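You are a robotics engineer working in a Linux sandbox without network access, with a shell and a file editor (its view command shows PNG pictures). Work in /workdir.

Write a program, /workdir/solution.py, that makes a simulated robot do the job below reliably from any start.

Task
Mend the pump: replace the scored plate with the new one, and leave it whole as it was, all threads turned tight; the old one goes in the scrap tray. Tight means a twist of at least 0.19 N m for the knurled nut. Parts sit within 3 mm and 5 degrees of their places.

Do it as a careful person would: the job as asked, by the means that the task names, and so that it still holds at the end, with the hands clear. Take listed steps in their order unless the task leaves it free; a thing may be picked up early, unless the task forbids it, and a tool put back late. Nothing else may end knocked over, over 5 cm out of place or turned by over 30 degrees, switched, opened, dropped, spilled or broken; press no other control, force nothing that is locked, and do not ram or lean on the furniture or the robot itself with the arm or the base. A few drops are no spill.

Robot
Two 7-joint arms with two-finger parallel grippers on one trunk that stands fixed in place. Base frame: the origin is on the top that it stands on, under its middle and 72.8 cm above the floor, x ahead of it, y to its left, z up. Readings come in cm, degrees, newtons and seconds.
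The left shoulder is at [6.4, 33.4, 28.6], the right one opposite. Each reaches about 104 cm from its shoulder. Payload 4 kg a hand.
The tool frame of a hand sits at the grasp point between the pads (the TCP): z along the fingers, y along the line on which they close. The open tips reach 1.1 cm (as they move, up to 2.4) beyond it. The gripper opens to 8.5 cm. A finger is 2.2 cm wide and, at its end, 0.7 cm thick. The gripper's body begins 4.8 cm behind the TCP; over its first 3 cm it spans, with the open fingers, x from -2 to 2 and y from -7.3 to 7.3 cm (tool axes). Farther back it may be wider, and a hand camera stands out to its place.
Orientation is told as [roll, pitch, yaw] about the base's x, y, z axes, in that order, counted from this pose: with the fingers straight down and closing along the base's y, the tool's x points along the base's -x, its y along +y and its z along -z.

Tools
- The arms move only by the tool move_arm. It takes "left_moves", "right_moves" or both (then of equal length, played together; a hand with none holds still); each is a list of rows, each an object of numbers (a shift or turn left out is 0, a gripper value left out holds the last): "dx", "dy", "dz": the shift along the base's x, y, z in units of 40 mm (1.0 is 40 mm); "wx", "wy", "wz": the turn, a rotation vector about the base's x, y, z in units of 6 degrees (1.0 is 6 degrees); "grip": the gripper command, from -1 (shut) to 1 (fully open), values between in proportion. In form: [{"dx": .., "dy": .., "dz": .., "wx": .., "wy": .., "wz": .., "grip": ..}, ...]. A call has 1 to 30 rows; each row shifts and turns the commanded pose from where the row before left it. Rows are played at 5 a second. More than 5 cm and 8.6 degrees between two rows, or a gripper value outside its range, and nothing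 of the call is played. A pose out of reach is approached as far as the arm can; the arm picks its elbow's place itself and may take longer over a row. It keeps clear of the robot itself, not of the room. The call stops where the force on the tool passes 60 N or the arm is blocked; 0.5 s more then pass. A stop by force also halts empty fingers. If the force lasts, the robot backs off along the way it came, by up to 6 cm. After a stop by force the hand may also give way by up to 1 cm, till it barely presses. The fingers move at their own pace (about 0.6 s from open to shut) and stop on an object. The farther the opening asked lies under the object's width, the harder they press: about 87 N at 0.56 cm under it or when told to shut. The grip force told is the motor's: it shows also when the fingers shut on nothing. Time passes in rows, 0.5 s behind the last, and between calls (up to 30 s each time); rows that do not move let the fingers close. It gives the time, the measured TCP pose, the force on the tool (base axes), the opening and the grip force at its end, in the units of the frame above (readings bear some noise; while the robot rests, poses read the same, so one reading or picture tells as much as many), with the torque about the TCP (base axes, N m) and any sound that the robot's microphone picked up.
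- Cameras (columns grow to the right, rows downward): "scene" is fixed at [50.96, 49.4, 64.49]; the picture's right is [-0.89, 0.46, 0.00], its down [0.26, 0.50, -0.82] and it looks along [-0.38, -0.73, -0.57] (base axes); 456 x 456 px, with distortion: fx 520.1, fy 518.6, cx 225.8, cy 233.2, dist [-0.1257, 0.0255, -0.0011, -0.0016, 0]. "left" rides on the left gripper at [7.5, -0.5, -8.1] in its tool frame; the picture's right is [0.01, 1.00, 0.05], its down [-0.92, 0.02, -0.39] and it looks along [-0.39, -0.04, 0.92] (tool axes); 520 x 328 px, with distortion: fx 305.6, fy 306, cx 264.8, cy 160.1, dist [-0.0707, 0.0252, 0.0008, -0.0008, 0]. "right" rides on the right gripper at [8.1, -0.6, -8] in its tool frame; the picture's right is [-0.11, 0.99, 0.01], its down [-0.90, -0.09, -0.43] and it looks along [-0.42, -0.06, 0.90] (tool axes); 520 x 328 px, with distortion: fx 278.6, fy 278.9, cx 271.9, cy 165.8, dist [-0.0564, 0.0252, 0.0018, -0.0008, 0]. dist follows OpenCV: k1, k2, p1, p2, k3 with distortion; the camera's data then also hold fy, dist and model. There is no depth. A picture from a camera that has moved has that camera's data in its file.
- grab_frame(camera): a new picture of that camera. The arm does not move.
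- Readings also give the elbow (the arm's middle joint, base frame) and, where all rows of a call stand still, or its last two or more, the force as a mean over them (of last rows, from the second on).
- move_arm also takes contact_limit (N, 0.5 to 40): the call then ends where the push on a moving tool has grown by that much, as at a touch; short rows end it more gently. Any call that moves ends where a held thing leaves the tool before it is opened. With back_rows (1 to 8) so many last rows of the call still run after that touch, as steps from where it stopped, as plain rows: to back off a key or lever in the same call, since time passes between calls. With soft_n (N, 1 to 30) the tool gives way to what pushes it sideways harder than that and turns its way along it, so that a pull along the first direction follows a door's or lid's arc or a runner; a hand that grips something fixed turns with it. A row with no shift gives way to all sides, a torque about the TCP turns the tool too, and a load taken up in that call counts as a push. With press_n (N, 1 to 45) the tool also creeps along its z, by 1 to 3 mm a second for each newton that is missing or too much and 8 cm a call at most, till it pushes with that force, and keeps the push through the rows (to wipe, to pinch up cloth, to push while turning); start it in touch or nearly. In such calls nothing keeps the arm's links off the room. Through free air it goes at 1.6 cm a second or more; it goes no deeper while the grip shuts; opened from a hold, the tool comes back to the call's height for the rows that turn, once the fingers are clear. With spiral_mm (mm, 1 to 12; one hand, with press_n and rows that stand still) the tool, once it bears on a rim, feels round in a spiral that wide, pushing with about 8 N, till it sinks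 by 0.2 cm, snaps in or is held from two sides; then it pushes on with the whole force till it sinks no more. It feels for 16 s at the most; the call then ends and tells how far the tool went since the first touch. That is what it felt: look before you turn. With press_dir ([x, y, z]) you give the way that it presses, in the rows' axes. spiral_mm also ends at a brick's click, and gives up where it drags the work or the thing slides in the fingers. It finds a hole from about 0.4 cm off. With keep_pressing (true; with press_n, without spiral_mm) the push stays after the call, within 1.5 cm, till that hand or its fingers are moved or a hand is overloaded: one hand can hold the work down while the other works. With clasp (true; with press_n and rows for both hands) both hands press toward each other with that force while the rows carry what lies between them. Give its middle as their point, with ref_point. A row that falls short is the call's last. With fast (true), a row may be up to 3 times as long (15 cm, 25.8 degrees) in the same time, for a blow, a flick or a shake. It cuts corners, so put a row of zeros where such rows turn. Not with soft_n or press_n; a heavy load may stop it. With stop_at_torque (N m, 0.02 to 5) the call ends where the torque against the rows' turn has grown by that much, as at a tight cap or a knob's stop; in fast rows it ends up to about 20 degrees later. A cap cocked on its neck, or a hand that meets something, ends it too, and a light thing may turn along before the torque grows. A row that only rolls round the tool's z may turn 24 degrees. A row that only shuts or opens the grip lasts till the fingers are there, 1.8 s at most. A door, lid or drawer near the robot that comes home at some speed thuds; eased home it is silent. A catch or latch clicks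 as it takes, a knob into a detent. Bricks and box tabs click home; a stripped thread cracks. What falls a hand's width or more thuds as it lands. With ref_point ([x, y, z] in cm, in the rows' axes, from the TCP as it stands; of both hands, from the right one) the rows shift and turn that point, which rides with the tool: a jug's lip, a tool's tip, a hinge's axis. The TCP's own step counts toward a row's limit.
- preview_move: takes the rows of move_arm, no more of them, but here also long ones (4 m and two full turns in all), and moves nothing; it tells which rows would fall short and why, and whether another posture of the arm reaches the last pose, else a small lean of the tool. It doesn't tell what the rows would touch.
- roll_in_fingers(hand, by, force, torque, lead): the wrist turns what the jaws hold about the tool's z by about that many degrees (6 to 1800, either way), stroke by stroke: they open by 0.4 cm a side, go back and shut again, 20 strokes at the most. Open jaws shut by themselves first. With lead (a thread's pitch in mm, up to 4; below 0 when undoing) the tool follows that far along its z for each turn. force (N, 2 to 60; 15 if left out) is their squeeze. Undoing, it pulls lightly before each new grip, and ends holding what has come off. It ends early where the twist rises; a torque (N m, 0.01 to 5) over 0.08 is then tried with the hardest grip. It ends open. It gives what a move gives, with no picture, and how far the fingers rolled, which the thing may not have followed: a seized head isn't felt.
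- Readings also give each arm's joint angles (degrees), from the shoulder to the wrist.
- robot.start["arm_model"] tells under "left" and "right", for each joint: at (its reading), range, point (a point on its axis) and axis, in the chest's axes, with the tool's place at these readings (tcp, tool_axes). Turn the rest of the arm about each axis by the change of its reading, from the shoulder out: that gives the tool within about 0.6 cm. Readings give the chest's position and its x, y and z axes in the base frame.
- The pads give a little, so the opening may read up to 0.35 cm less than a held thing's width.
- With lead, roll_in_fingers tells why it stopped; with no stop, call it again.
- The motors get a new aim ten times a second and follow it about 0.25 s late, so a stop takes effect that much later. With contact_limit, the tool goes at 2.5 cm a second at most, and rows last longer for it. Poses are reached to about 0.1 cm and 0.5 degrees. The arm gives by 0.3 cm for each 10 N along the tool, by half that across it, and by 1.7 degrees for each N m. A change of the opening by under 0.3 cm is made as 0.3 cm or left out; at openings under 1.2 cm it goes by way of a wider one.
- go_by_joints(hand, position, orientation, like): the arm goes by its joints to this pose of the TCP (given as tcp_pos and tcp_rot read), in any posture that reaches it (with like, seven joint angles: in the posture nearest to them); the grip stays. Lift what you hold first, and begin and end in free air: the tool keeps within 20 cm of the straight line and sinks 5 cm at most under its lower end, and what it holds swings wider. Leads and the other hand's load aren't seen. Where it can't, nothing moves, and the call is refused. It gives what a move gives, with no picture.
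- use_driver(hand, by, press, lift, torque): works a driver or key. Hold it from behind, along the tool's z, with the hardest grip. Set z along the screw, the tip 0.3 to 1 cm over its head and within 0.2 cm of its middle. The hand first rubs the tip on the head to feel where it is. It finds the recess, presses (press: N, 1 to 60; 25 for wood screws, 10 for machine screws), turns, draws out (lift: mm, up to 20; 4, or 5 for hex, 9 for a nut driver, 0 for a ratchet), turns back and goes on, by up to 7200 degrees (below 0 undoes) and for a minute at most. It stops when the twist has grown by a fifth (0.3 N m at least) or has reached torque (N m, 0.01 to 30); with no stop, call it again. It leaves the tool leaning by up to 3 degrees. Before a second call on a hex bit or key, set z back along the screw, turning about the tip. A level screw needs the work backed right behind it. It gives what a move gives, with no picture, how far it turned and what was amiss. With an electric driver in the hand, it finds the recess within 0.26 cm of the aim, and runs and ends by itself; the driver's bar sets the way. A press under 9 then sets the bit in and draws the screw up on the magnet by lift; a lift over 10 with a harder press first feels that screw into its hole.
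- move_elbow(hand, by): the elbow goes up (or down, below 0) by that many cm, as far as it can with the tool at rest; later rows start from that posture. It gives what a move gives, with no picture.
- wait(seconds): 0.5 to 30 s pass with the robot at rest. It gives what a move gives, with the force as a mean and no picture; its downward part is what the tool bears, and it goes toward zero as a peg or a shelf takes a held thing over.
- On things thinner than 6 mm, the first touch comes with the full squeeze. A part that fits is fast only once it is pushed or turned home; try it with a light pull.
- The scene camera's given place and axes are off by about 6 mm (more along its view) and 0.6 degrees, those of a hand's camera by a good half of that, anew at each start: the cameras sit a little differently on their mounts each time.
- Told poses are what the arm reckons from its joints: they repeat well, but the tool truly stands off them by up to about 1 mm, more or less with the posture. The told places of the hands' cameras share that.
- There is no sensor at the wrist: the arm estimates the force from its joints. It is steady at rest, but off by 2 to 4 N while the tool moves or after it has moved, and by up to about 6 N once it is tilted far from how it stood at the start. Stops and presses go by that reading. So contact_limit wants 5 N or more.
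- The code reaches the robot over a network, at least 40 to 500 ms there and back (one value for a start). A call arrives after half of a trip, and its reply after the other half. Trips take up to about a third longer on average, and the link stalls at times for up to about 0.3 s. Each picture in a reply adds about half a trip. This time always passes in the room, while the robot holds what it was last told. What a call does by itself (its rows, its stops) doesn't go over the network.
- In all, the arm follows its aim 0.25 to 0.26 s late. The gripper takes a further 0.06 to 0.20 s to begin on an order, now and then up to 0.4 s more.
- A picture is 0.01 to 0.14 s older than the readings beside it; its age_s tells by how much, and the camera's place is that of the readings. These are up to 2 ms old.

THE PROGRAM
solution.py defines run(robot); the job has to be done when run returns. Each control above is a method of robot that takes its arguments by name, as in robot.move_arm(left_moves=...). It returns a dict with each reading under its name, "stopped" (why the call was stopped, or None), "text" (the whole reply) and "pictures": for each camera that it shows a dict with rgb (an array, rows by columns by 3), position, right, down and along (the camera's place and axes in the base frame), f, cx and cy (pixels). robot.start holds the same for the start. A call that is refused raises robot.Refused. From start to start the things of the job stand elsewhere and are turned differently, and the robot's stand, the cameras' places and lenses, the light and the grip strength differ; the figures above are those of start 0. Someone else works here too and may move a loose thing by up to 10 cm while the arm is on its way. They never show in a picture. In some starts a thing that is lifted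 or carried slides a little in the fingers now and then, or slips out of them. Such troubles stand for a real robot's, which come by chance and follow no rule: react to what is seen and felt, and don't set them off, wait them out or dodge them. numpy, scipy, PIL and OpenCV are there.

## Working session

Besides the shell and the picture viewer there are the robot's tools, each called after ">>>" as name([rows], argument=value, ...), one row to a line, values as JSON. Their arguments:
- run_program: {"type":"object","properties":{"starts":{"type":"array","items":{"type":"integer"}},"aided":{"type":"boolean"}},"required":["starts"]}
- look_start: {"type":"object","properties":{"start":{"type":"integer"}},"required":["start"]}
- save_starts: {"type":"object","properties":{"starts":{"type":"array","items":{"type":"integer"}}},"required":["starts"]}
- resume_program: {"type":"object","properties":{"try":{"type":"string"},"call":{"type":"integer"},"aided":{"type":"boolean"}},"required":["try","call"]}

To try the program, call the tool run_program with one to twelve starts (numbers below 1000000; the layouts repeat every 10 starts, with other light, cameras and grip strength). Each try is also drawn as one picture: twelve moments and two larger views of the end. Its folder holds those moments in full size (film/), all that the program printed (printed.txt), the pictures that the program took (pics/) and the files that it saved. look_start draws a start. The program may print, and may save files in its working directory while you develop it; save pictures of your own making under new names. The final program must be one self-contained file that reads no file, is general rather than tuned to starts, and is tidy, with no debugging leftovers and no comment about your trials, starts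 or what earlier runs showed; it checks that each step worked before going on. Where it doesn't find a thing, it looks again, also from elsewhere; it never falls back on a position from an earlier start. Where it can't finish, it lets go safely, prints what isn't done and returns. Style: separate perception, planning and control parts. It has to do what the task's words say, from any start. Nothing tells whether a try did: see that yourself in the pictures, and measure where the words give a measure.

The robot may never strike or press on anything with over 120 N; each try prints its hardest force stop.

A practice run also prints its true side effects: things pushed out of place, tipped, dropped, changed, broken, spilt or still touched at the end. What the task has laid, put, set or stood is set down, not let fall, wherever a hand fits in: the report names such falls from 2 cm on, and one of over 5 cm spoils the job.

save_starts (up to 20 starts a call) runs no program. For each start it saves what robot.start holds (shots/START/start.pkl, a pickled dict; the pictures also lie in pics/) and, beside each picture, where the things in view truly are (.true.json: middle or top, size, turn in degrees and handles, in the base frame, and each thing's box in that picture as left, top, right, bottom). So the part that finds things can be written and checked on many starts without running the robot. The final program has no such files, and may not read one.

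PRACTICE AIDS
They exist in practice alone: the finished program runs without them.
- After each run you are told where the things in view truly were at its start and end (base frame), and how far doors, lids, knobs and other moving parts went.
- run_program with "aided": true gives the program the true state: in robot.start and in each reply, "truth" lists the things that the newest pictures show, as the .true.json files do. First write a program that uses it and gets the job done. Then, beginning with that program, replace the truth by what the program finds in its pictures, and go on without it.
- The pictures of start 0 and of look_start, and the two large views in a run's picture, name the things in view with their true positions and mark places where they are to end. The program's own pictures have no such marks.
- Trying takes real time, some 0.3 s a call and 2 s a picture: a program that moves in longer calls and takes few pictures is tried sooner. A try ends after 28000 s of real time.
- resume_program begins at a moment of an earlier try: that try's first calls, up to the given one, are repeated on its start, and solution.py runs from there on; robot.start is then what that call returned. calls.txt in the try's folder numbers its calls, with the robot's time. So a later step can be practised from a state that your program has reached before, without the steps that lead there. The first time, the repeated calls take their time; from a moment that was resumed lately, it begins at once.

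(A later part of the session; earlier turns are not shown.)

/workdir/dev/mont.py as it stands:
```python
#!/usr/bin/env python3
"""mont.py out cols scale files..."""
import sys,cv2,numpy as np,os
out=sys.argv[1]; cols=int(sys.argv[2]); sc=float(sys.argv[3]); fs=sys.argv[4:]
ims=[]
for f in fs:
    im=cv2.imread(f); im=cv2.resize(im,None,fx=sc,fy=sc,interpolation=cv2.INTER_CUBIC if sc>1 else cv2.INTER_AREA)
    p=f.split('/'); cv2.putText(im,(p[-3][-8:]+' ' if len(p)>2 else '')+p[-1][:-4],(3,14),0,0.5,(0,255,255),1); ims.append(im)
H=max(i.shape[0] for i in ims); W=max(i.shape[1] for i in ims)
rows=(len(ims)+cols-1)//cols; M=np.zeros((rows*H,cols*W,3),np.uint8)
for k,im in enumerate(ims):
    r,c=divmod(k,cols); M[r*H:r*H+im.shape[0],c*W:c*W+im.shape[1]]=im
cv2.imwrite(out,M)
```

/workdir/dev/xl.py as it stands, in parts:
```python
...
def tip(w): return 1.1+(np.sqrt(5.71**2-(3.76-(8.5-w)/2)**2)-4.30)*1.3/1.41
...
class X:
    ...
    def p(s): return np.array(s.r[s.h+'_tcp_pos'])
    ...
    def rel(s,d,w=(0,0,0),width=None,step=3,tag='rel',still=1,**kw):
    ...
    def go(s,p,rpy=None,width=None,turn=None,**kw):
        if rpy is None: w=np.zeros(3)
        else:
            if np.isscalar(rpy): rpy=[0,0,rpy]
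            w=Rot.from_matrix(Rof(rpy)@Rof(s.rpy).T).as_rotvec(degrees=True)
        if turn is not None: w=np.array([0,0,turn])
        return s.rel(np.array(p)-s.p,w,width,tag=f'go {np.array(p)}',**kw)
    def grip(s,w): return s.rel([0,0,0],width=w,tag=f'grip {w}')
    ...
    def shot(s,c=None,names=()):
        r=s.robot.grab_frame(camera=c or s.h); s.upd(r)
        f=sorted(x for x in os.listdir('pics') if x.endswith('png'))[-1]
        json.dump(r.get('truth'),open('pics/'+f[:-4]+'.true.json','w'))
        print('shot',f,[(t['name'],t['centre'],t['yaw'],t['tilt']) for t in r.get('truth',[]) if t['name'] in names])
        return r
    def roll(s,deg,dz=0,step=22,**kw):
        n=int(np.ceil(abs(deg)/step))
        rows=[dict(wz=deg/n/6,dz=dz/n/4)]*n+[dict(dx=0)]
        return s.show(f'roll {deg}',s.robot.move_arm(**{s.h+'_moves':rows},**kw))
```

>>> resume_program(try="runs/004_start0", call=48, aided=true)

```text
start 0: the program ran to its end; ended at 232 s after 77 calls; force stops 0; side effects: gp nut1 is still touched; picture: runs/005_start0/film.png
truly, at the start (base frame, cm): new plate middle [12.1, 4.6, 1.0], turned 94.0 degrees; gear case middle [20.1, -22.9, 4.2], turned 94.0 degrees; idler gear middle [20.0, -21.4, 5.1], turned 112.0 degrees; seal plate middle [20.1, -22.9, 5.3], turned 94.0 degrees; pump cover middle [20.1, -22.9, 6.2], turned 94.0 degrees; shaft coupling middle [20.2, -24.3, 8.4], turned 94.0 degrees; knurled nut middle [20.5, -28.8, 7.7], turned 158.0 degrees; knurled nut middle [19.7, -16.9, 7.7], turned -59.0 degrees; scored plate middle [20.1, -22.9, 3.1], turned 94.0 degrees; scrap tray top [3.7, -57.5, -0.5], turned 59.0 degrees; pump base middle [20.1, -22.9, 3.7], turned 94.0 degrees
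truly, at the end (base frame, cm): new plate middle [12.1, 4.6, 1.0], turned 94.0 degrees; gear case middle [20.1, -22.8, 4.2], turned 94.0 degrees; drive gear middle [20.2, -24.3, 6.3], turned 94.0 degrees; idler gear middle [20.0, -21.4, 5.1], turned 112.0 degrees; seal plate middle [20.1, -22.9, 5.3], turned 94.0 degrees; pump cover middle [20.1, -22.9, 6.2], turned 94.0 degrees; shaft coupling middle [28.0, -8.1, 0.8], turned 94.0 degrees; knurled nut middle [20.5, -28.8, 7.7], turned 158.0 degrees; knurled nut middle [19.7, -16.9, 10.7], turned 125.0 degrees; scored plate middle [20.1, -22.9, 3.1], turned 94.0 degrees; pump base middle [20.1, -22.9, 3.7], turned 94.0 degrees; plate rest middle [10.6, 7.6, -0.1], turned 117.0 degrees; pump leaflet middle [-17.8, -22.9, 12.5], turned 88.0 degrees
17, 0.11, -0.05] w 2.76 24.9  
195.5 grip 3.8 [19.66, -16.89, 10.55] [-0.7, -0.3, -176.1] F [0.2, -0.2, 0.0] M [0.11, -0.03, -0.05] w 3.84 0.3  
198.4 roll -180 [19.71, -16.9, 10.5] [-0.7, -0.4, 3.7] F [0.7, 0.3, -1.2] M [-0.01, 0.06, -0.03] w 3.84 0.0  
200.1 grip 2.45 [19.71, -16.87, 10.51] [-0.7, -0.4, 3.8] F [0.7, 0.4, -1.2] M [-0.04, 0.05, -0.01] w 2.76 31.6  
203.0 roll 180 [19.53, -16.92, 10.6] [-0.1, -0.5, -176.1] F [-1.3, 0.4, -1.6] M [-0.07, -0.11, -0.01] w 2.76 31.3  
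204.3 rel [19.53, -16.92, 10.6] [-0.2, -0.5, -176.1] F [-1.5, -1.5, -7.6] M [-0.09, -0.11, 0.0] w 2.76 31.0  
shot 133_left.png [('knurled nut', [20.5, -28.8, 7.7], 158.0, 0), ('knurled nut', [19.6, -16.9, 8.3], 125.0, 0)]
205.6 rel [19.54, -16.92, 10.6] [-0.2, -0.5, -176.2] F [-2.2, 0.2, -1.6] M [0.0, -0.11, 0.0] w 2.76 30.9  
207.0 grip 3.8 [19.69, -16.88, 10.57] [-0.6, -0.2, -176.2] F [0.1, 1.3, -1.2] M [-0.11, -0.23, -0.02] w 3.84 0.1  
209.9 roll -180 [19.71, -16.9, 10.61] [-0.6, -0.5, 4.1] F [-0.7, -0.3, -1.8] M [0.11, -0.18, 0.05] w 3.84 0.0  
211.2 grip 2.45 [19.69, -16.9, 10.66] [-0.5, -0.5, 3.7] F [1.1, -0.1, -2.0] M [0.1, 0.06, 0.08] w 2.71 25.2  
214.2 roll 180 [19.57, -16.93, 10.73] [-0.1, -0.5, -176.0] F [-2.2, 0.7, -1.3] M [-0.15, 0.03, -0.05] w 2.71 25.0  
215.5 rel [19.57, -16.93, 10.73] [-0.2, -0.4, -176.1] F [-2.0, -0.9, -5.2] M [-0.14, 0.04, -0.06] w 2.71 24.8  
shot 141_left.png [('knurled nut', [20.5, -28.8, 7.7], 158.0, 0), ('knurled nut', [19.6, -16.9, 8.4], -55.0, 0)]
216.8 rel [19.57, -16.93, 10.73] [-0.2, -0.4, -176.1] F [-2.6, 0.3, -1.5] M [-0.07, 0.02, -0.06] w 2.71 24.8  
218.1 grip 3.8 [19.7, -16.91, 10.72] [-0.4, -0.4, -176.1] F [0.3, 0.0, 0.3] M [-0.01, -0.08, -0.12] w 3.84 0.4  
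221.1 roll -180 [19.68, -16.87, 10.73] [-0.4, -0.1, 3.8] F [1.2, 0.7, -1.2] M [-0.04, 0.06, 0.04] w 3.84 0.1  
222.5 grip 2.45 [19.66, -16.89, 10.73] [-0.4, -0.1, 3.9] F [0.9, 0.7, -0.5] M [-0.04, 0.05, 0.03] w 2.71 30.8  
226.2 roll 180 [19.63, -16.93, 10.81] [-0.4, -0.4, -176.1] F [-1.7, -1.2, 0.1] M [-0.04, 0.01, -0.15] w 2.71 30.9  
227.5 rel [19.67, -16.91, 11.1] [-0.4, -0.5, -176.2] F [-2.3, -1.7, -3.2] M [0.0, 0.02, -0.17] w 2.71 31.2  
shot 149_left.png [('knurled nut', [20.5, -28.8, 7.7], 158.0, 0), ('knurled nut', [19.7, -16.9, 8.8], 125.0, 1)]
231.5 rel [19.65, -16.9, 13.02] [-0.5, -0.3, -176.1] F [0.2, -1.4, -2.7] M [0.24, -0.13, 0.03] w 2.71 30.5  
shot 151_left.png [('knurled nut', [20.5, -28.8, 7.7], 158.0, 0), ('knurled nut', [19.7, -16.9, 10.7], 125.0, 1)]
```

```bash
cd /workdir; cut -c1-200 runs/005_start0/printed.txt | head -70; head -5 runs/005_start0/calls.txt; tail -3 runs/005_start0/calls.txt
```

```text
109.6 roll -90 [19.67, -16.92, 9.82] [-0.5, -0.3, 3.8] F [-0.6, 1.0, 0.1] M [-0.07, -0.22, -0.02] w 4.08 0.0  
111.2 grip 2.45 [19.64, -16.9, 9.81] [-0.3, -0.3, 3.8] F [0.3, 1.3, 0.8] M [-0.11, -0.14, -0.04] w 2.76 31.9  
114.3 roll 180 [19.69, -16.92, 9.89] [0.0, -0.2, -175.8] F [0.4, 2.2, -1.6] M [-0.15, -0.32, -0.06] w 2.76 31.6  
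115.6 rel [19.68, -16.92, 9.9] [-0.1, -0.2, -176.0] F [0.4, -0.1, -10.0] M [-0.17, -0.35, -0.06] w 2.76 31.4  
shot 068_left.png [('knurled nut', [20.5, -28.8, 7.7], 158.0, 0), ('knurled nut', [19.7, -16.9, 7.8], 122.0, 0)]
116.9 rel [19.68, -16.92, 9.9] [-0.1, -0.2, -176.0] F [-0.7, 2.1, -1.7] M [-0.09, -0.33, -0.1] w 2.76 32.0  
118.4 grip 3.8 [19.69, -16.93, 9.89] [-0.6, -0.3, -176.1] F [-0.8, -0.4, -0.4] M [0.15, -0.25, -0.09] w 3.84 0.0  
121.3 roll -180 [19.69, -16.88, 9.87] [-0.7, -0.3, 3.8] F [1.0, -0.3, 0.2] M [0.11, 0.04, 0.02] w 3.84 0.2  
122.6 grip 2.45 [19.69, -16.88, 9.93] [-0.7, -0.3, 3.9] F [0.5, 0.0, 0.2] M [0.03, -0.04, -0.02] w 2.76 24.6  
125.5 roll 180 [19.66, -16.92, 9.98] [-0.2, -0.4, -176.0] F [0.5, 0.3, -0.6] M [-0.01, -0.11, -0.04] w 2.76 24.7  
126.8 rel [19.65, -16.92, 9.99] [-0.3, -0.4, -176.1] F [0.4, -1.2, -9.1] M [-0.02, -0.11, -0.05] w 2.76 24.6  
shot 076_left.png [('knurled nut', [20.5, -28.8, 7.7], 158.0, 0), ('knurled nut', [19.7, -16.9, 7.9], -58.0, 0)]
128.2 rel [19.66, -16.93, 9.98] [-0.4, -0.4, -176.2] F [-0.9, 1.0, -0.7] M [0.07, -0.09, -0.06] w 2.76 23.8  
129.4 grip 3.8 [19.71, -16.88, 10.01] [-0.4, -0.4, -176.2] F [0.8, 0.9, -0.6] M [-0.06, 0.1, -0.05] w 3.84 0.0  
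132.4 roll -180 [19.72, -16.9, 9.97] [-0.6, -0.2, 4.0] F [1.5, -0.4, -0.5] M [-0.1, 0.07, 0.03] w 3.84 0.1  
133.7 grip 2.45 [19.71, -16.88, 9.99] [-0.6, -0.3, 4.0] F [1.5, -0.2, -0.4] M [-0.11, 0.08, 0.03] w 2.76 29.9  
136.6 roll 180 [19.6, -16.93, 10.03] [-0.3, -0.3, -176.0] F [2.4, 0.8, -1.1] M [-0.11, 0.07, -0.07] w 2.76 29.4  
137.9 rel [19.6, -16.93, 10.03] [-0.3, -0.3, -176.2] F [1.9, -2.3, -5.9] M [-0.11, 0.06, -0.06] w 2.76 30.1  
shot 085_left.png [('knurled nut', [20.5, -28.8, 7.7], 158.0, 0), ('knurled nut', [19.7, -16.9, 8.0], 122.0, 0)]
139.2 rel [19.6, -16.93, 10.03] [-0.3, -0.3, -176.2] F [0.4, -2.5, -1.1] M [-0.13, 0.07, -0.08] w 2.76 29.6  
140.4 grip 3.8 [19.65, -16.93, 10.06] [-0.2, -0.3, -176.2] F [1.2, 0.0, -0.9] M [0.05, 0.14, -0.1] w 3.84 0.0  
143.3 roll -180 [19.72, -16.84, 10.08] [-0.6, -0.5, 3.8] F [-0.8, -1.1, -0.6] M [0.27, -0.28, 0.1] w 3.84 0.1  
144.6 grip 2.45 [19.71, -16.88, 10.08] [-0.6, -0.5, 3.8] F [-0.3, 0.4, -0.3] M [0.07, -0.17, 0.05] w 2.76 24.2  
147.5 roll 180 [19.6, -16.92, 10.14] [-0.2, -0.5, -175.9] F [2.1, 0.1, -1.4] M [0.04, -0.01, 0.0] w 2.76 25.4  
148.8 rel [19.6, -16.92, 10.14] [-0.2, -0.5, -176.1] F [2.0, -3.6, -8.1] M [0.05, -0.02, -0.01] w 2.76 25.2  
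shot 093_left.png [('knurled nut', [20.5, -28.8, 7.7], 158.0, 0), ('knurled nut', [19.7, -16.9, 8.0], -57.0, 0)]
150.1 rel [19.6, -16.92, 10.14] [-0.3, -0.5, -176.1] F [0.4, -3.1, -1.5] M [0.09, 0.0, -0.02] w 2.76 25.2  
151.4 grip 3.8 [19.74, -16.89, 10.13] [-0.5, -0.3, -176.1] F [-0.3, -0.1, -2.3] M [0.06, -0.2, 0.0] w 3.84 0.0  
154.3 roll -180 [19.74, -16.86, 10.14] [-0.7, -0.4, 4.1] F [0.9, -1.2, 0.1] M [0.23, 0.1, -0.05] w 3.84 0.0  
155.6 grip 2.45 [19.71, -16.88, 10.13] [-0.7, -0.5, 4.2] F [0.8, -1.2, 0.3] M [0.21, 0.11, -0.04] w 2.76 30.2  
158.5 roll 180 [19.6, -16.93, 10.21] [-0.2, -0.6, -176.1] F [0.1, 2.2, -0.7] M [-0.2, 0.13, 0.12] w 2.76 31.0  
159.8 rel [19.6, -16.93, 10.21] [-0.2, -0.6, -176.3] F [-2.0, -1.1, -6.4] M [-0.15, 0.12, 0.11] w 2.76 31.1  
shot 101_left.png [('knurled nut', [20.5, -28.8, 7.7], 158.0, 0), ('knurled nut', [19.6, -16.9, 8.1], 123.0, 0)]
161.1 rel [19.6, -16.93, 10.21] [-0.2, -0.6, -176.3] F [-1.4, -1.8, -0.6] M [-0.11, 0.15, 0.09] w 2.76 30.9  
162.4 grip 3.8 [19.67, -16.89, 10.32] [-0.4, -0.4, -176.2] F [0.0, -1.8, -0.3] M [0.25, 0.08, 0.14] w 3.84 0.1  
165.3 roll -180 [19.78, -16.89, 10.29] [-0.7, -0.3, 3.8] F [0.3, -0.4, -1.1] M [0.12, -0.05, -0.06] w 3.84 0.0  
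166.5 grip 2.45 [19.65, -16.87, 10.29] [-0.7, -0.3, 3.8] F [1.5, -1.3, -0.9] M [0.24, 0.12, -0.03] w 2.76 24.3  
169.5 roll 180 [19.63, -16.9, 10.35] [-0.1, -0.5, -175.9] F [1.3, -0.2, -0.9] M [0.02, -0.26, -0.04] w 2.76 24.3  
170.8 rel [19.63, -16.9, 10.35] [-0.2, -0.4, -176.0] F [1.1, -1.8, -9.2] M [0.04, -0.26, -0.03] w 2.76 24.5  
shot 109_left.png [('knurled nut', [20.5, -28.8, 7.7], 158.0, 0), ('knurled nut', [19.6, -16.9, 8.1], -56.0, 0)]
172.2 rel [19.63, -16.9, 10.35] [-0.3, -0.4, -176.0] F [-0.4, 0.4, -0.9] M [0.1, -0.25, -0.05] w 2.76 24.7  
173.4 grip 3.8 [19.63, -16.91, 10.35] [-0.3, -0.4, -176.0] F [-0.2, 0.2, -1.6] M [0.03, -0.23, -0.02] w 3.84 0.0  
176.4 roll -180 [19.73, -16.94, 10.38] [-0.7, -0.5, 3.6] F [0.0, 0.4, 0.2] M [0.12, -0.11, -0.08] w 3.84 0.1  
177.7 grip 2.45 [19.67, -16.89, 10.4] [-0.6, -0.5, 3.7] F [-0.7, -0.4, -0.8] M [0.25, -0.2, -0.06] w 2.76 31.4  
180.6 roll 180 [19.59, -16.92, 10.46] [-0.1, -0.7, -176.0] F [-1.1, -1.0, -0.5] M [0.09, 0.08, -0.1] w 2.76 31.5  
181.9 rel [19.59, -16.92, 10.46] [-0.1, -0.7, -176.1] F [-1.4, -1.8, -4.5] M [0.04, 0.05, -0.11] w 2.76 31.4  
shot 117_left.png [('knurled nut', [20.5, -28.8, 7.7], 158.0, 0), ('knurled nut', [19.6, -16.9, 8.2], 124.0, 0)]
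183.2 rel [19.59, -16.92, 10.46] [-0.1, -0.7, -176.1] F [-1.9, -0.8, -0.6] M [0.1, 0.03, -0.12] w 2.76 31.7  
184.5 grip 3.8 [19.71, -16.91, 10.45] [-0.6, -0.4, -176.1] F [0.9, -0.3, 0.1] M [0.21, 0.05, -0.09] w 3.84 0.3  
187.4 roll -180 [19.7, -16.91, 10.45] [-0.5, -0.3, 3.8] F [0.1, -0.6, -1.7] M [0.22, -0.2, 0.05] w 3.84 0.0  
188.7 grip 2.45 [19.66, -16.9, 10.44] [-0.5, -0.3, 3.9] F [0.5, 0.3, -1.7] M [0.08, -0.14, 0.04] w 2.76 25.0  
191.6 roll 180 [19.57, -16.93, 10.49] [-0.2, -0.6, -176.0] F [-0.8, 0.6, -1.0] M [-0.23, 0.09, -0.02] w 2.76 25.2  
192.9 rel [19.57, -16.93, 10.49] [-0.2, -0.5, -176.1] F [-0.9, -1.0, -4.9] M [-0.21, 0.09, -0.03] w 2.76 24.7  
shot 125_left.png [('knurled nut', [20.5, -28.8, 7.7], 158.0, 0), ('knurled nut', [19.6, -16.9, 8.3], -56.0, 0)]
194.2 rel [19.57, -16.93, 10.49] [-0.2, -0.5, -176.1] F [-1.4, 0.2, -1.0] M [-0.17, 0.11, -0.05] w 2.76 24.9  
195.5 grip 3.8 [19.66, -16.89, 10.55] [-0.7, -0.3, -176.1] F [0.2, -0.2, 0.0] M [0.11, -0.03, -0.05] w 3.84 0.3  
198.4 roll -180 [19.71, -16.9, 10.5] [-0.7, -0.4, 3.7] F [0.7, 0.3, -1.2] M [-0.01, 0.06, -0.03] w 3.84 0.0  
200.1 grip 2.45 [19.71, -16.87, 10.51] [-0.7, -0.4, 3.8] F [0.7, 0.4, -1.2] M [-0.04, 0.05, -0.01] w 2.76 31.6  
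203.0 roll 180 [19.53, -16.92, 10.6] [-0.1, -0.5, -176.1] F [-1.3, 0.4, -1.6] M [-0.07, -0.11, -0.01] w 2.76 31.3  
204.3 rel [19.53, -16.92, 10.6] [-0.2, -0.5, -176.1] F [-1.5, -1.5, -7.6] M [-0.09, -0.11, 0.0] w 2.76 31.0  
shot 133_left.png [('knurled nut', [20.5, -28.8, 7.7], 158.0, 0), ('knurled nut', [19.6, -16.9, 8.3], 125.0, 0)]
205.6 rel [19.54, -16.92, 10.6] [-0.2, -0.5, -176.2] F [-2.2, 0.2, -1.6] M [0.0, -0.11, 0.0] w 2.76 30.9  
207.0 grip 3.8 [19.69, -16.88, 10.57] [-0.6, -0.2, -176.2] F [0.1, 1.3, -1.2] M [-0.11, -0.23, -0.02] w 3.84 0.1  
209.9 roll -180 [19.71, -16.9, 10.61] [-0.6, -0.5, 4.1] F [-0.7, -0.3, -1.8] M [0.11, -0.18, 0.05] w 3.84 0.0  
211.2 grip 2.45 [19.69, -16.9, 10.66] [-0.5, -0.5, 3.7] F [1.1, -0.1, -2.0] M [0.1, 0.06, 0.08] w 2.71 25.2  
214.2 roll 180 [19.57, -16.93, 10.73] [-0.1, -0.5, -176.0] F [-2.2, 0.7, -1.3] M [-0.15, 0.03, -0.05] w 2.71 25.0  
215.5 rel [19.57, -16.93, 10.73] [-0.2, -0.4, -176.1] F [-2.0, -0.9, -5.2] M [-0.14, 0.04, -0.06] w 2.71 24.8  
shot 141_left.png [('knurled nut', [20.5, -28.8, 7.7], 158.0, 0), ('knurled nut', [19.6, -16.9, 8.4], -55.0, 0)]
216.8 rel [19.57, -16.93, 10.73] [-0.2, -0.4, -176.1] F [-2.6, 0.3, -1.5] M [-0.07, 0.02, -0.06] w 2.71 24.8  
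218.1 grip 3.8 [19.7, -16.91, 10.72] [-0.4, -0.4, -176.1] F [0.3, 0.0, 0.3] M [-0.01, -0.08, -0.12] w 3.84 0.4  
1 3.2 s move_arm
2 5.3 s move_arm
3 9.1 s move_arm
4 10.3 s wait
5 11.3 s move_arm
123 227.7 s grab_frame
124 231.5 s move_arm
125 231.7 s grab_frame
```

```bash
cd /workdir; cat > solution.py <<'EOF'
import sys; sys.path.insert(0,'/workdir/dev')
from xl import *
TZ=-0.82
def run(robot):
    x=X(robot,'left')
    def park(xy,drop,w,name,zc=14):
        x.go([*x.p[:2],zc],94); x.shot(); x.go([*xy,zc],94); x.go([*xy,TZ+drop+0.6],94); x.rel([0,0,-1.5],contact_limit=6,step=0.15); x.grip(w); x.shot(names=[name]); x.rel([0,0,5]); x.shot()
        x.go([xy[0]-0.3,xy[1]+5,12],94); x.shot(); x.go([*x.p[:2],14],94)
    x.roll(-90); x.shot()
    park([28,-2],3.1,4.5,'knurled nut')
    x.go([20.5,-28.8,14],94); x.shot(); x.go([20.5,-28.8,9.6],94,width=3.8); x.shot(); x.roll(-135)
    for k in range(16):
        x.grip(2.45 if k else 0)
        if k==0:
            for i in range(6): x.roll(5,step=5)
            x.grip(2.45); x.roll(240,dz=0.09)
        else: x.roll(270,dz=0.094)
        if k>=7:
            z=x.p[2]; x.rel([0,0,0.3],still=1); 
            if x.p[2]-z>0.15: break
            x.rel([0,0,-0.3])
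        x.grip(3.8); x.roll(-270); print(x.q)
    x.rel([0,0,2],step=0.5); x.shot(names=['knurled nut']); x.roll(-135)
    park([28,4],x.p[2]-10.0,4.5,'knurled nut')
    C=np.array([20.1,-22.85])
    def take(xy,ztip,w,name,clear=1.6):
        x.go([xy[0]-0.3,xy[1]+5,14],94,width=w+clear); x.shot()
        x.go([*xy,13],94); x.shot()
        x.go([*xy,ztip+tip(w)],94); x.shot(); x.grip(w-0.3); z=x.p[2]; x.shot()
        x.rel([0,0,1],step=0.3); x.go([*x.p[:2],11.2],94,step=0.7); x.shot(names=[name])
        return z
    z=take(C,5.85,5.8,'pump cover'); park([27,18],z-5.6,7.5,'pump cover')
    z=take(C,5.08,5.5,'seal plate'); park([30,36],z-5.0,7.2,'seal plate')
    x.go([28,5,14],94)
    z=take([20.0,-21.4],5.3,1.3,'idler gear',1.0); park([21,-6],z-3.4,4,'idler gear',15)
    z=take([20.2,-24.3],7.0,1.3,'drive gear',1.0); x.rel([0,0,2]); park([21,1],z-3.4,4,'drive gear',16)
    z=take(C,3.7,5.2,'gear case'); x.shot('scene')
    print(x.truth)
EOF
```

```text
(no output)
```

>>> resume_program(try="runs/005_start0", call=124, aided=true)

```text
start 0: the program ran to its end; ended at 498 s after 178 calls; force stops 0; side effects: gp case is still touched; picture: runs/006_start0/film.png
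truly, at the start (base frame, cm): new plate middle [12.1, 4.6, 1.0], turned 94.0 degrees; gear case middle [20.1, -22.9, 4.2], turned 94.0 degrees; idler gear middle [20.0, -21.4, 5.1], turned 112.0 degrees; seal plate middle [20.1, -22.9, 5.3], turned 94.0 degrees; pump cover middle [20.1, -22.9, 6.2], turned 94.0 degrees; shaft coupling middle [20.2, -24.3, 8.4], turned 94.0 degrees; knurled nut middle [20.5, -28.8, 7.7], turned 158.0 degrees; knurled nut middle [19.7, -16.9, 7.7], turned -59.0 degrees; scored plate middle [20.1, -22.9, 3.1], turned 94.0 degrees; scrap tray top [3.7, -57.5, -0.5], turned 59.0 degrees; pump base middle [20.1, -22.9, 3.7], turned 94.0 degrees
truly, at the end (base frame, cm): new plate middle [12.1, 4.6, 1.0], turned 94.0 degrees; gear case middle [20.1, -22.9, 9.7], turned 94.0 degrees; drive gear middle [21.1, 0.9, 2.0], turned 94.0 degrees; idler gear middle [21.0, -6.1, 0.8], turned 112.0 degrees; pump cover middle [27.0, 18.0, -0.3], turned 94.0 degrees; shaft coupling middle [28.0, -8.1, 0.8], turned 94.0 degrees; knurled nut middle [28.0, 4.0, -0.1], turned -54.0 degrees; knurled nut middle [28.0, -2.0, -0.1], turned 35.0 degrees; scored plate middle [20.1, -22.9, 3.1], turned 94.0 degrees; pump base middle [20.1, -22.9, 3.7], turned 94.0 degrees; plate rest middle [10.6, 7.6, -0.1], turned 117.0 degrees; pump leaflet middle [-17.8, -22.9, 12.5], turned 88.0 degrees; scrap tray middle [3.7, -57.5, 0.8], turned 59.0 degrees
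ng []
492.9 grip 4.9 [20.05, -22.85, 5.74] [0.1, 0.1, 94.0] F [0.1, 0.8, -0.6] M [-0.16, 0.02, -0.05] w 5.16 34.6  
shot 340_left.png []
494.9 rel [20.08, -22.83, 6.74] [0.1, 0.1, 94.1] F [-0.5, 0.6, -5.4] M [-0.02, -0.12, -0.05] w 5.16 34.3  
497.2 go [ 20.08 -22.83  11.2 ] [20.13, -22.9, 11.22] [-0.2, -0.3, 94.0] F [-0.4, -0.1, -3.2] M [0.04, -0.15, 0.04] w 5.16 34.6  
shot 343_left.png [('gear case', [20.1, -22.9, 9.7], 94.0, 0)]
shot 344_scene.png []
{'new plate': {'name': 'new plate', 'centre': [12.1, 4.6, 1.0], 'size': [14.7, 4.9, 0.7], 'yaw': 94.0, 'tilt': 0, 'foot_top_z': [0.7, 1.4]}, 'gear case': {'name': 'gear case', 'centre': [20.1, -22.9, 9.7], 'size': [14.7, 5.2, 1.6], 'yaw': 94.0, 'tilt': 1, 'foot_top_z': [8.8, 10.6]}, 'drive gear': {'name': 'drive gear', 'centre': [21.1, 0.9, 2.0], 'size': [3.5, 3.4, 5.8], 'yaw': 94.0, 'tilt': 0, 'foot_top_z': [-0.8, 4.9]}, 'idler gear': {'name': 'idler gear', 'centre': [21.0, -6.1, 0.8], 'size': [3.5, 3.4, 3.3], 'yaw': 112.0, 'tilt': 0, 'foot_top_z': [-0.8, 2.4]}, 'seal plate': {'name': 'seal plate', 'centre': [30.0, 35.9, -0.5], 'size': [14.7, 5.5, 0.6], 'yaw': 94.0, 'tilt': 0, 'foot_top_z': [-0.8, -0.3]}, 'pump cover': {'name': 'pump cover', 'centre': [27.0, 18.0, -0.3], 'size': [14.7, 5.8, 1.2], 'yaw': 94.0, 'tilt': 0, 'foot_top_z': [-0.8, 0.3]}, 'shaft coupling': {'name': 'shaft coupling', 'centre': [28.0, -8.1, 0.8], 'size': [2.6, 2.6, 3.3], 'yaw': 94.0, 'tilt': 0, 'foot_top_z': [-0.8, 2.4]}, 'knurled nut0': {'name': 'knurled nut', 'centre': [28.0, 4.0, -0.1], 'size': [2.8, 2.8, 1.6], 'yaw': -54.0, 'tilt': 0, 'foot_top_z': [-0.8, 0.7]}, 'scored plate': {'name': 'scored plate', 'centre': [20.1, -22.9, 3.1], 'size': [14.7, 4.9, 0.7], 'yaw': 94.0, 'tilt': 0, 'foot_top_z': [2.7, 3.4]}, 'pump base': {'name': 'pump base',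 'centre': [20.1, -22.9, 3.7], 'size': [18.9, 9.9, 9.0], 'yaw': 94.0, 'tilt': 0, 'foot_top_z': [-0.8, 8.2]}, 'plate rest': {'name': 'plate rest', 'centre': [10.6, 7.6, -0.1], 'size': [10.4, 5.6, 1.5], 'yaw': 117.0, 'tilt': 0, 'foot_top_z': [-0.9, 0.7]}, 'pump leaflet': {'name': 'pump leaflet', 'centre': [-17.8, -22.9, 12.5], 'size': [42.4, 19.4, 26.8], 'yaw': 88.0, 'tilt': 0, 'foot_top_z': [-0.8, 25.9]}, 'knurled nut1': {'name': 'knurled nut', 'centre': [28.0, -2.0, -0.1], 'size': [2.8, 2.8, 1.6], 'yaw': 35.0, 'tilt': 0, 'foot_top_z': [-0.8, 0.7]}, 'scrap tray': {'name': 'scrap tray', 'centre': [3.7, -57.5, 0.8], 'size': [20.0, 12.3, 3.3], 'yaw': 59.0, 'tilt': 0, 'foot_top_z': [-0.8, 2.5]}}
```

```bash
cd /workdir; grep -v "^shot.*\[\]$" runs/006_start0/printed.txt | grep -v " go " | cut -c1-160  | head -100 | awk 'NR<18 || NR>55'; ls runs/006_start0/pics/*_left.png | wc -l;  dev/mont.py dev/a.png 4 0.85 $(ls runs/006_start0/pics/*_left.png | tail -n 41 | head -20); dev/mont.py dev/b.png 4 0.85 $(ls runs/006_start0/pics/*_left.png | tail -n 20)
```

```text
233.5 roll -90 [19.7, -16.91, 13.01] [-0.4, -0.3, 93.9] F [0.3, 0.8, -2.0] M [-0.19, 0.0, -0.04] w 2.71 30.3  
240.8 rel [28.02, -2.0, 2.28] [-0.1, 0.0, 94.0] F [2.2, 0.6, 2.1] M [-0.01, 0.13, -0.03] w 2.71 31.2 stopped in row 6 (left hand): the force on the tool changed
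242.3 grip 4.5 [28.01, -2.0, 2.27] [-0.1, 0.0, 94.0] F [2.2, 0.6, 1.9] M [-0.01, 0.13, -0.04] w 4.51 0.0  
shot 162_left.png [('knurled nut', [28.0, -2.0, -0.1], 35.0, 0)]
243.9 rel [28.03, -2.0, 7.3] [0.2, 0.0, 94.0] F [-1.6, -0.4, -1.6] M [0.09, -0.39, -0.08] w 4.51 0.0  
253.5 roll -135 [20.49, -28.78, 9.59] [0.3, 0.1, 34.7] F [0.3, -0.5, 0.0] M [0.03, -0.05, -0.02] w 3.84 0.0  {'left hand out of reach, approached as far as the 
254.9 grip 0 [20.5, -28.78, 9.59] [0.3, 0.1, 34.8] F [0.4, -0.7, 0.3] M [0.02, -0.05, -0.02] w 2.71 86.3  
256.0 roll 5 [20.5, -28.78, 9.59] [0.3, 0.1, 39.5] F [-0.1, -1.7, -2.8] M [0.26, -0.12, -0.05] w 2.71 86.6  
257.1 roll 5 [20.51, -28.78, 9.59] [0.3, 0.1, 44.5] F [0.0, -1.5, -1.1] M [0.23, -0.1, -0.12] w 2.71 86.8  
258.2 roll 5 [20.51, -28.78, 9.59] [0.3, 0.1, 49.7] F [-0.7, -0.5, -0.5] M [0.07, -0.15, -0.1] w 2.71 86.8  
259.2 roll 5 [20.51, -28.78, 9.6] [0.3, 0.1, 54.6] F [-0.7, 0.1, -0.5] M [0.07, -0.2, -0.01] w 2.71 86.4  
260.3 roll 5 [20.51, -28.78, 9.6] [0.3, 0.1, 59.4] F [-0.4, 0.7, -0.4] M [0.06, -0.14, 0.01] w 2.71 86.6  
261.4 roll 5 [20.51, -28.78, 9.6] [0.3, 0.1, 64.6] F [-1.0, -0.9, -1.3] M [0.19, -0.23, -0.03] w 2.71 86.4  
263.0 grip 2.45 [20.51, -28.78, 9.6] [0.3, 0.1, 64.6] F [-1.1, -0.9, -1.2] M [0.21, -0.24, -0.05] w 2.71 26.2  
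267.4 roll 240 [20.5, -28.78, 9.69] [0.0, -0.1, -55.0] F [1.0, -0.2, -1.2] M [0.18, -0.08, 0.06] w 2.71 25.9  
268.7 grip 3.8 [20.49, -28.79, 9.7] [0.0, -0.1, -55.6] F [0.4, -1.0, -1.6] M [0.21, -0.13, 0.03] w 3.84 0.1  
273.5 roll -270 [20.58, -28.8, 9.73] [0.2, -0.1, 34.6] F [1.7, 0.1, -0.9] M [0.13, 0.21, -0.15] w 3.84 0.1  
371.9 grip 4.5 [27.97, 3.94, 2.11] [0.0, -0.2, 94.0] F [0.7, 0.0, 0.9] M [-0.03, 0.04, -0.05] w 4.56 0.1  
shot 228_left.png [('knurled nut', [28.0, 4.0, -0.1], -54.0, 0), ('knurled nut', [28.0, -2.0, -0.1], 35.0, 0)]
373.5 rel [27.97, 3.99, 7.16] [0.0, -0.1, 94.0] F [1.1, -0.6, -1.0] M [0.1, 0.16, 0.01] w 4.56 0.1  
384.4 grip 5.5 [20.13, -22.87, 7.87] [0.0, 0.0, 94.0] F [-1.5, -0.1, -0.2] M [0.07, -0.22, -0.06] w 5.76 34.4  
386.4 rel [20.15, -22.82, 8.84] [-0.1, 0.0, 94.0] F [0.3, -1.7, -4.7] M [0.31, -0.02, -0.17] w 5.76 34.4  
shot 245_left.png [('pump cover', [20.1, -22.9, 9.5], 94.0, 0)]
397.1 rel [27.0, 18.05, 1.45] [0.1, 0.1, 94.1] F [-0.1, -0.7, -2.6] M [0.26, -0.06, -0.02] w 5.76 34.0 stopped in row 7 (left hand): the force on the tool chang
398.4 grip 7.5 [27.0, 18.04, 1.43] [0.1, 0.1, 94.1] F [-0.6, -1.6, -0.4] M [0.37, -0.13, -0.01] w 7.51 0.1  
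shot 252_left.png [('pump cover', [27.0, 18.0, -0.3], 94.0, 0)]
399.9 rel [26.97, 18.0, 6.39] [0.0, 0.2, 94.1] F [-1.8, -0.1, -1.9] M [0.15, -0.36, 0.06] w 7.51 0.0  
411.8 grip 5.2 [20.11, -22.85, 7.15] [0.2, 0.2, 94.3] F [0.4, -0.1, -0.4] M [0.15, -0.1, -0.1] w 5.44 25.2  
413.8 rel [20.13, -22.84, 8.15] [0.2, 0.2, 94.3] F [-0.6, 0.5, -2.7] M [0.04, -0.28, -0.11] w 5.44 25.6  
shot 269_left.png [('seal plate', [20.2, -22.9, 9.3], 94.0, 1)]
426.1 rel [30.02, 35.96, 1.3] [-0.2, 0.3, 94.3] F [0.4, -1.7, 0.3] M [0.34, -0.05, -0.08] w 5.44 25.4 stopped in row 7 (left hand): the force on the tool change
427.5 grip 7.2 [30.02, 35.96, 1.3] [-0.2, 0.3, 94.3] F [0.4, -1.5, -0.3] M [0.3, -0.09, -0.1] w 7.2 0.0  
shot 276_left.png [('seal plate', [30.0, 35.9, -0.5], 94.0, 0)]
429.1 rel [30.05, 35.97, 6.3] [-0.2, 0.3, 94.3] F [-0.6, -0.4, -1.5] M [0.05, -0.17, -0.01] w 7.2 0.0  
443.2 grip 1.0 [19.98, -21.32, 7.71] [-0.1, 0.3, 94.0] F [0.3, -1.1, 1.3] M [0.16, -0.07, 0.03] w 1.56 74.9  
445.2 rel [20.03, -21.32, 8.66] [0.0, 0.3, 94.0] F [-0.2, 0.1, -3.9] M [0.01, -0.04, -0.1] w 1.56 74.5  
shot 294_left.png [('idler gear', [20.0, -21.4, 8.6], 112.0, 0)]
454.6 rel [21.02, -6.05, 3.42] [-0.1, -0.1, 94.0] F [-0.1, 0.0, 0.8] M [0.18, -0.23, -0.05] w 1.56 74.7 stopped in row 7 (left hand): the force on the tool chan
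456.1 grip 4 [21.02, -6.05, 3.41] [-0.1, -0.1, 94.0] F [-0.1, -0.4, 0.3] M [0.21, -0.22, -0.05] w 4.04 0.1  
shot 302_left.png [('idler gear', [21.0, -6.1, 0.8], 112.0, 0)]
457.6 rel [20.97, -5.99, 8.47] [-0.1, 0.0, 94.0] F [0.4, -0.8, -2.5] M [0.18, -0.19, -0.01] w 4.04 0.0  
467.7 grip 1.0 [20.21, -24.31, 9.43] [0.0, -0.1, 94.0] F [0.6, 0.0, 1.4] M [-0.04, 0.02, -0.06] w 1.15 38.0  
469.6 rel [20.21, -24.28, 10.38] [0.0, -0.1, 94.0] F [3.0, -0.8, -3.1] M [0.09, 0.34, -0.15] w 1.15 37.6  
shot 318_left.png [('drive gear', [20.2, -24.3, 8.1], 94.0, 0)]
472.3 rel [20.27, -24.28, 13.28] [0.0, -0.1, 94.0] F [1.0, 0.6, -3.4] M [-0.01, 0.01, -0.24] w 1.15 38.0  
479.8 rel [21.08, 0.96, 5.16] [0.0, 0.3, 94.1] F [-0.1, -1.3, -0.1] M [0.3, -0.21, 0.0] w 1.15 38.7 stopped in row 6 (left hand): the force on the tool changed 
481.1 grip 4 [21.09, 0.96, 5.16] [0.0, 0.3, 94.1] F [0.1, -1.5, -0.3] M [0.28, -0.25, 0.0] w 4.0 0.0  
shot 327_left.png [('drive gear', [21.1, 0.9, 2.0], 94.0, 0)]
482.7 rel [21.01, 1.01, 10.19] [0.0, 0.3, 94.1] F [0.2, -0.9, -1.4] M [0.21, -0.13, -0.12] w 4.0 0.0  
492.9 grip 4.9 [20.05, -22.85, 5.74] [0.1, 0.1, 94.0] F [0.1, 0.8, -0.6] M [-0.16, 0.02, -0.05] w 5.16 34.6  
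494.9 rel [20.08, -22.83, 6.74] [0.1, 0.1, 94.1] F [-0.5, 0.6, -5.4] M [-0.02, -0.12, -0.05] w 5.16 34.3  
shot 343_left.png [('gear case', [20.1, -22.9, 9.7], 94.0, 0)]
{'new plate': {'name': 'new plate', 'centre': [12.1, 4.6, 1.0], 'size': [14.7, 4.9, 0.7], 'yaw': 94.0, 'tilt': 0, 'foot_top_z': [0.7, 1.4]}, 'gear case': {'name
53
```

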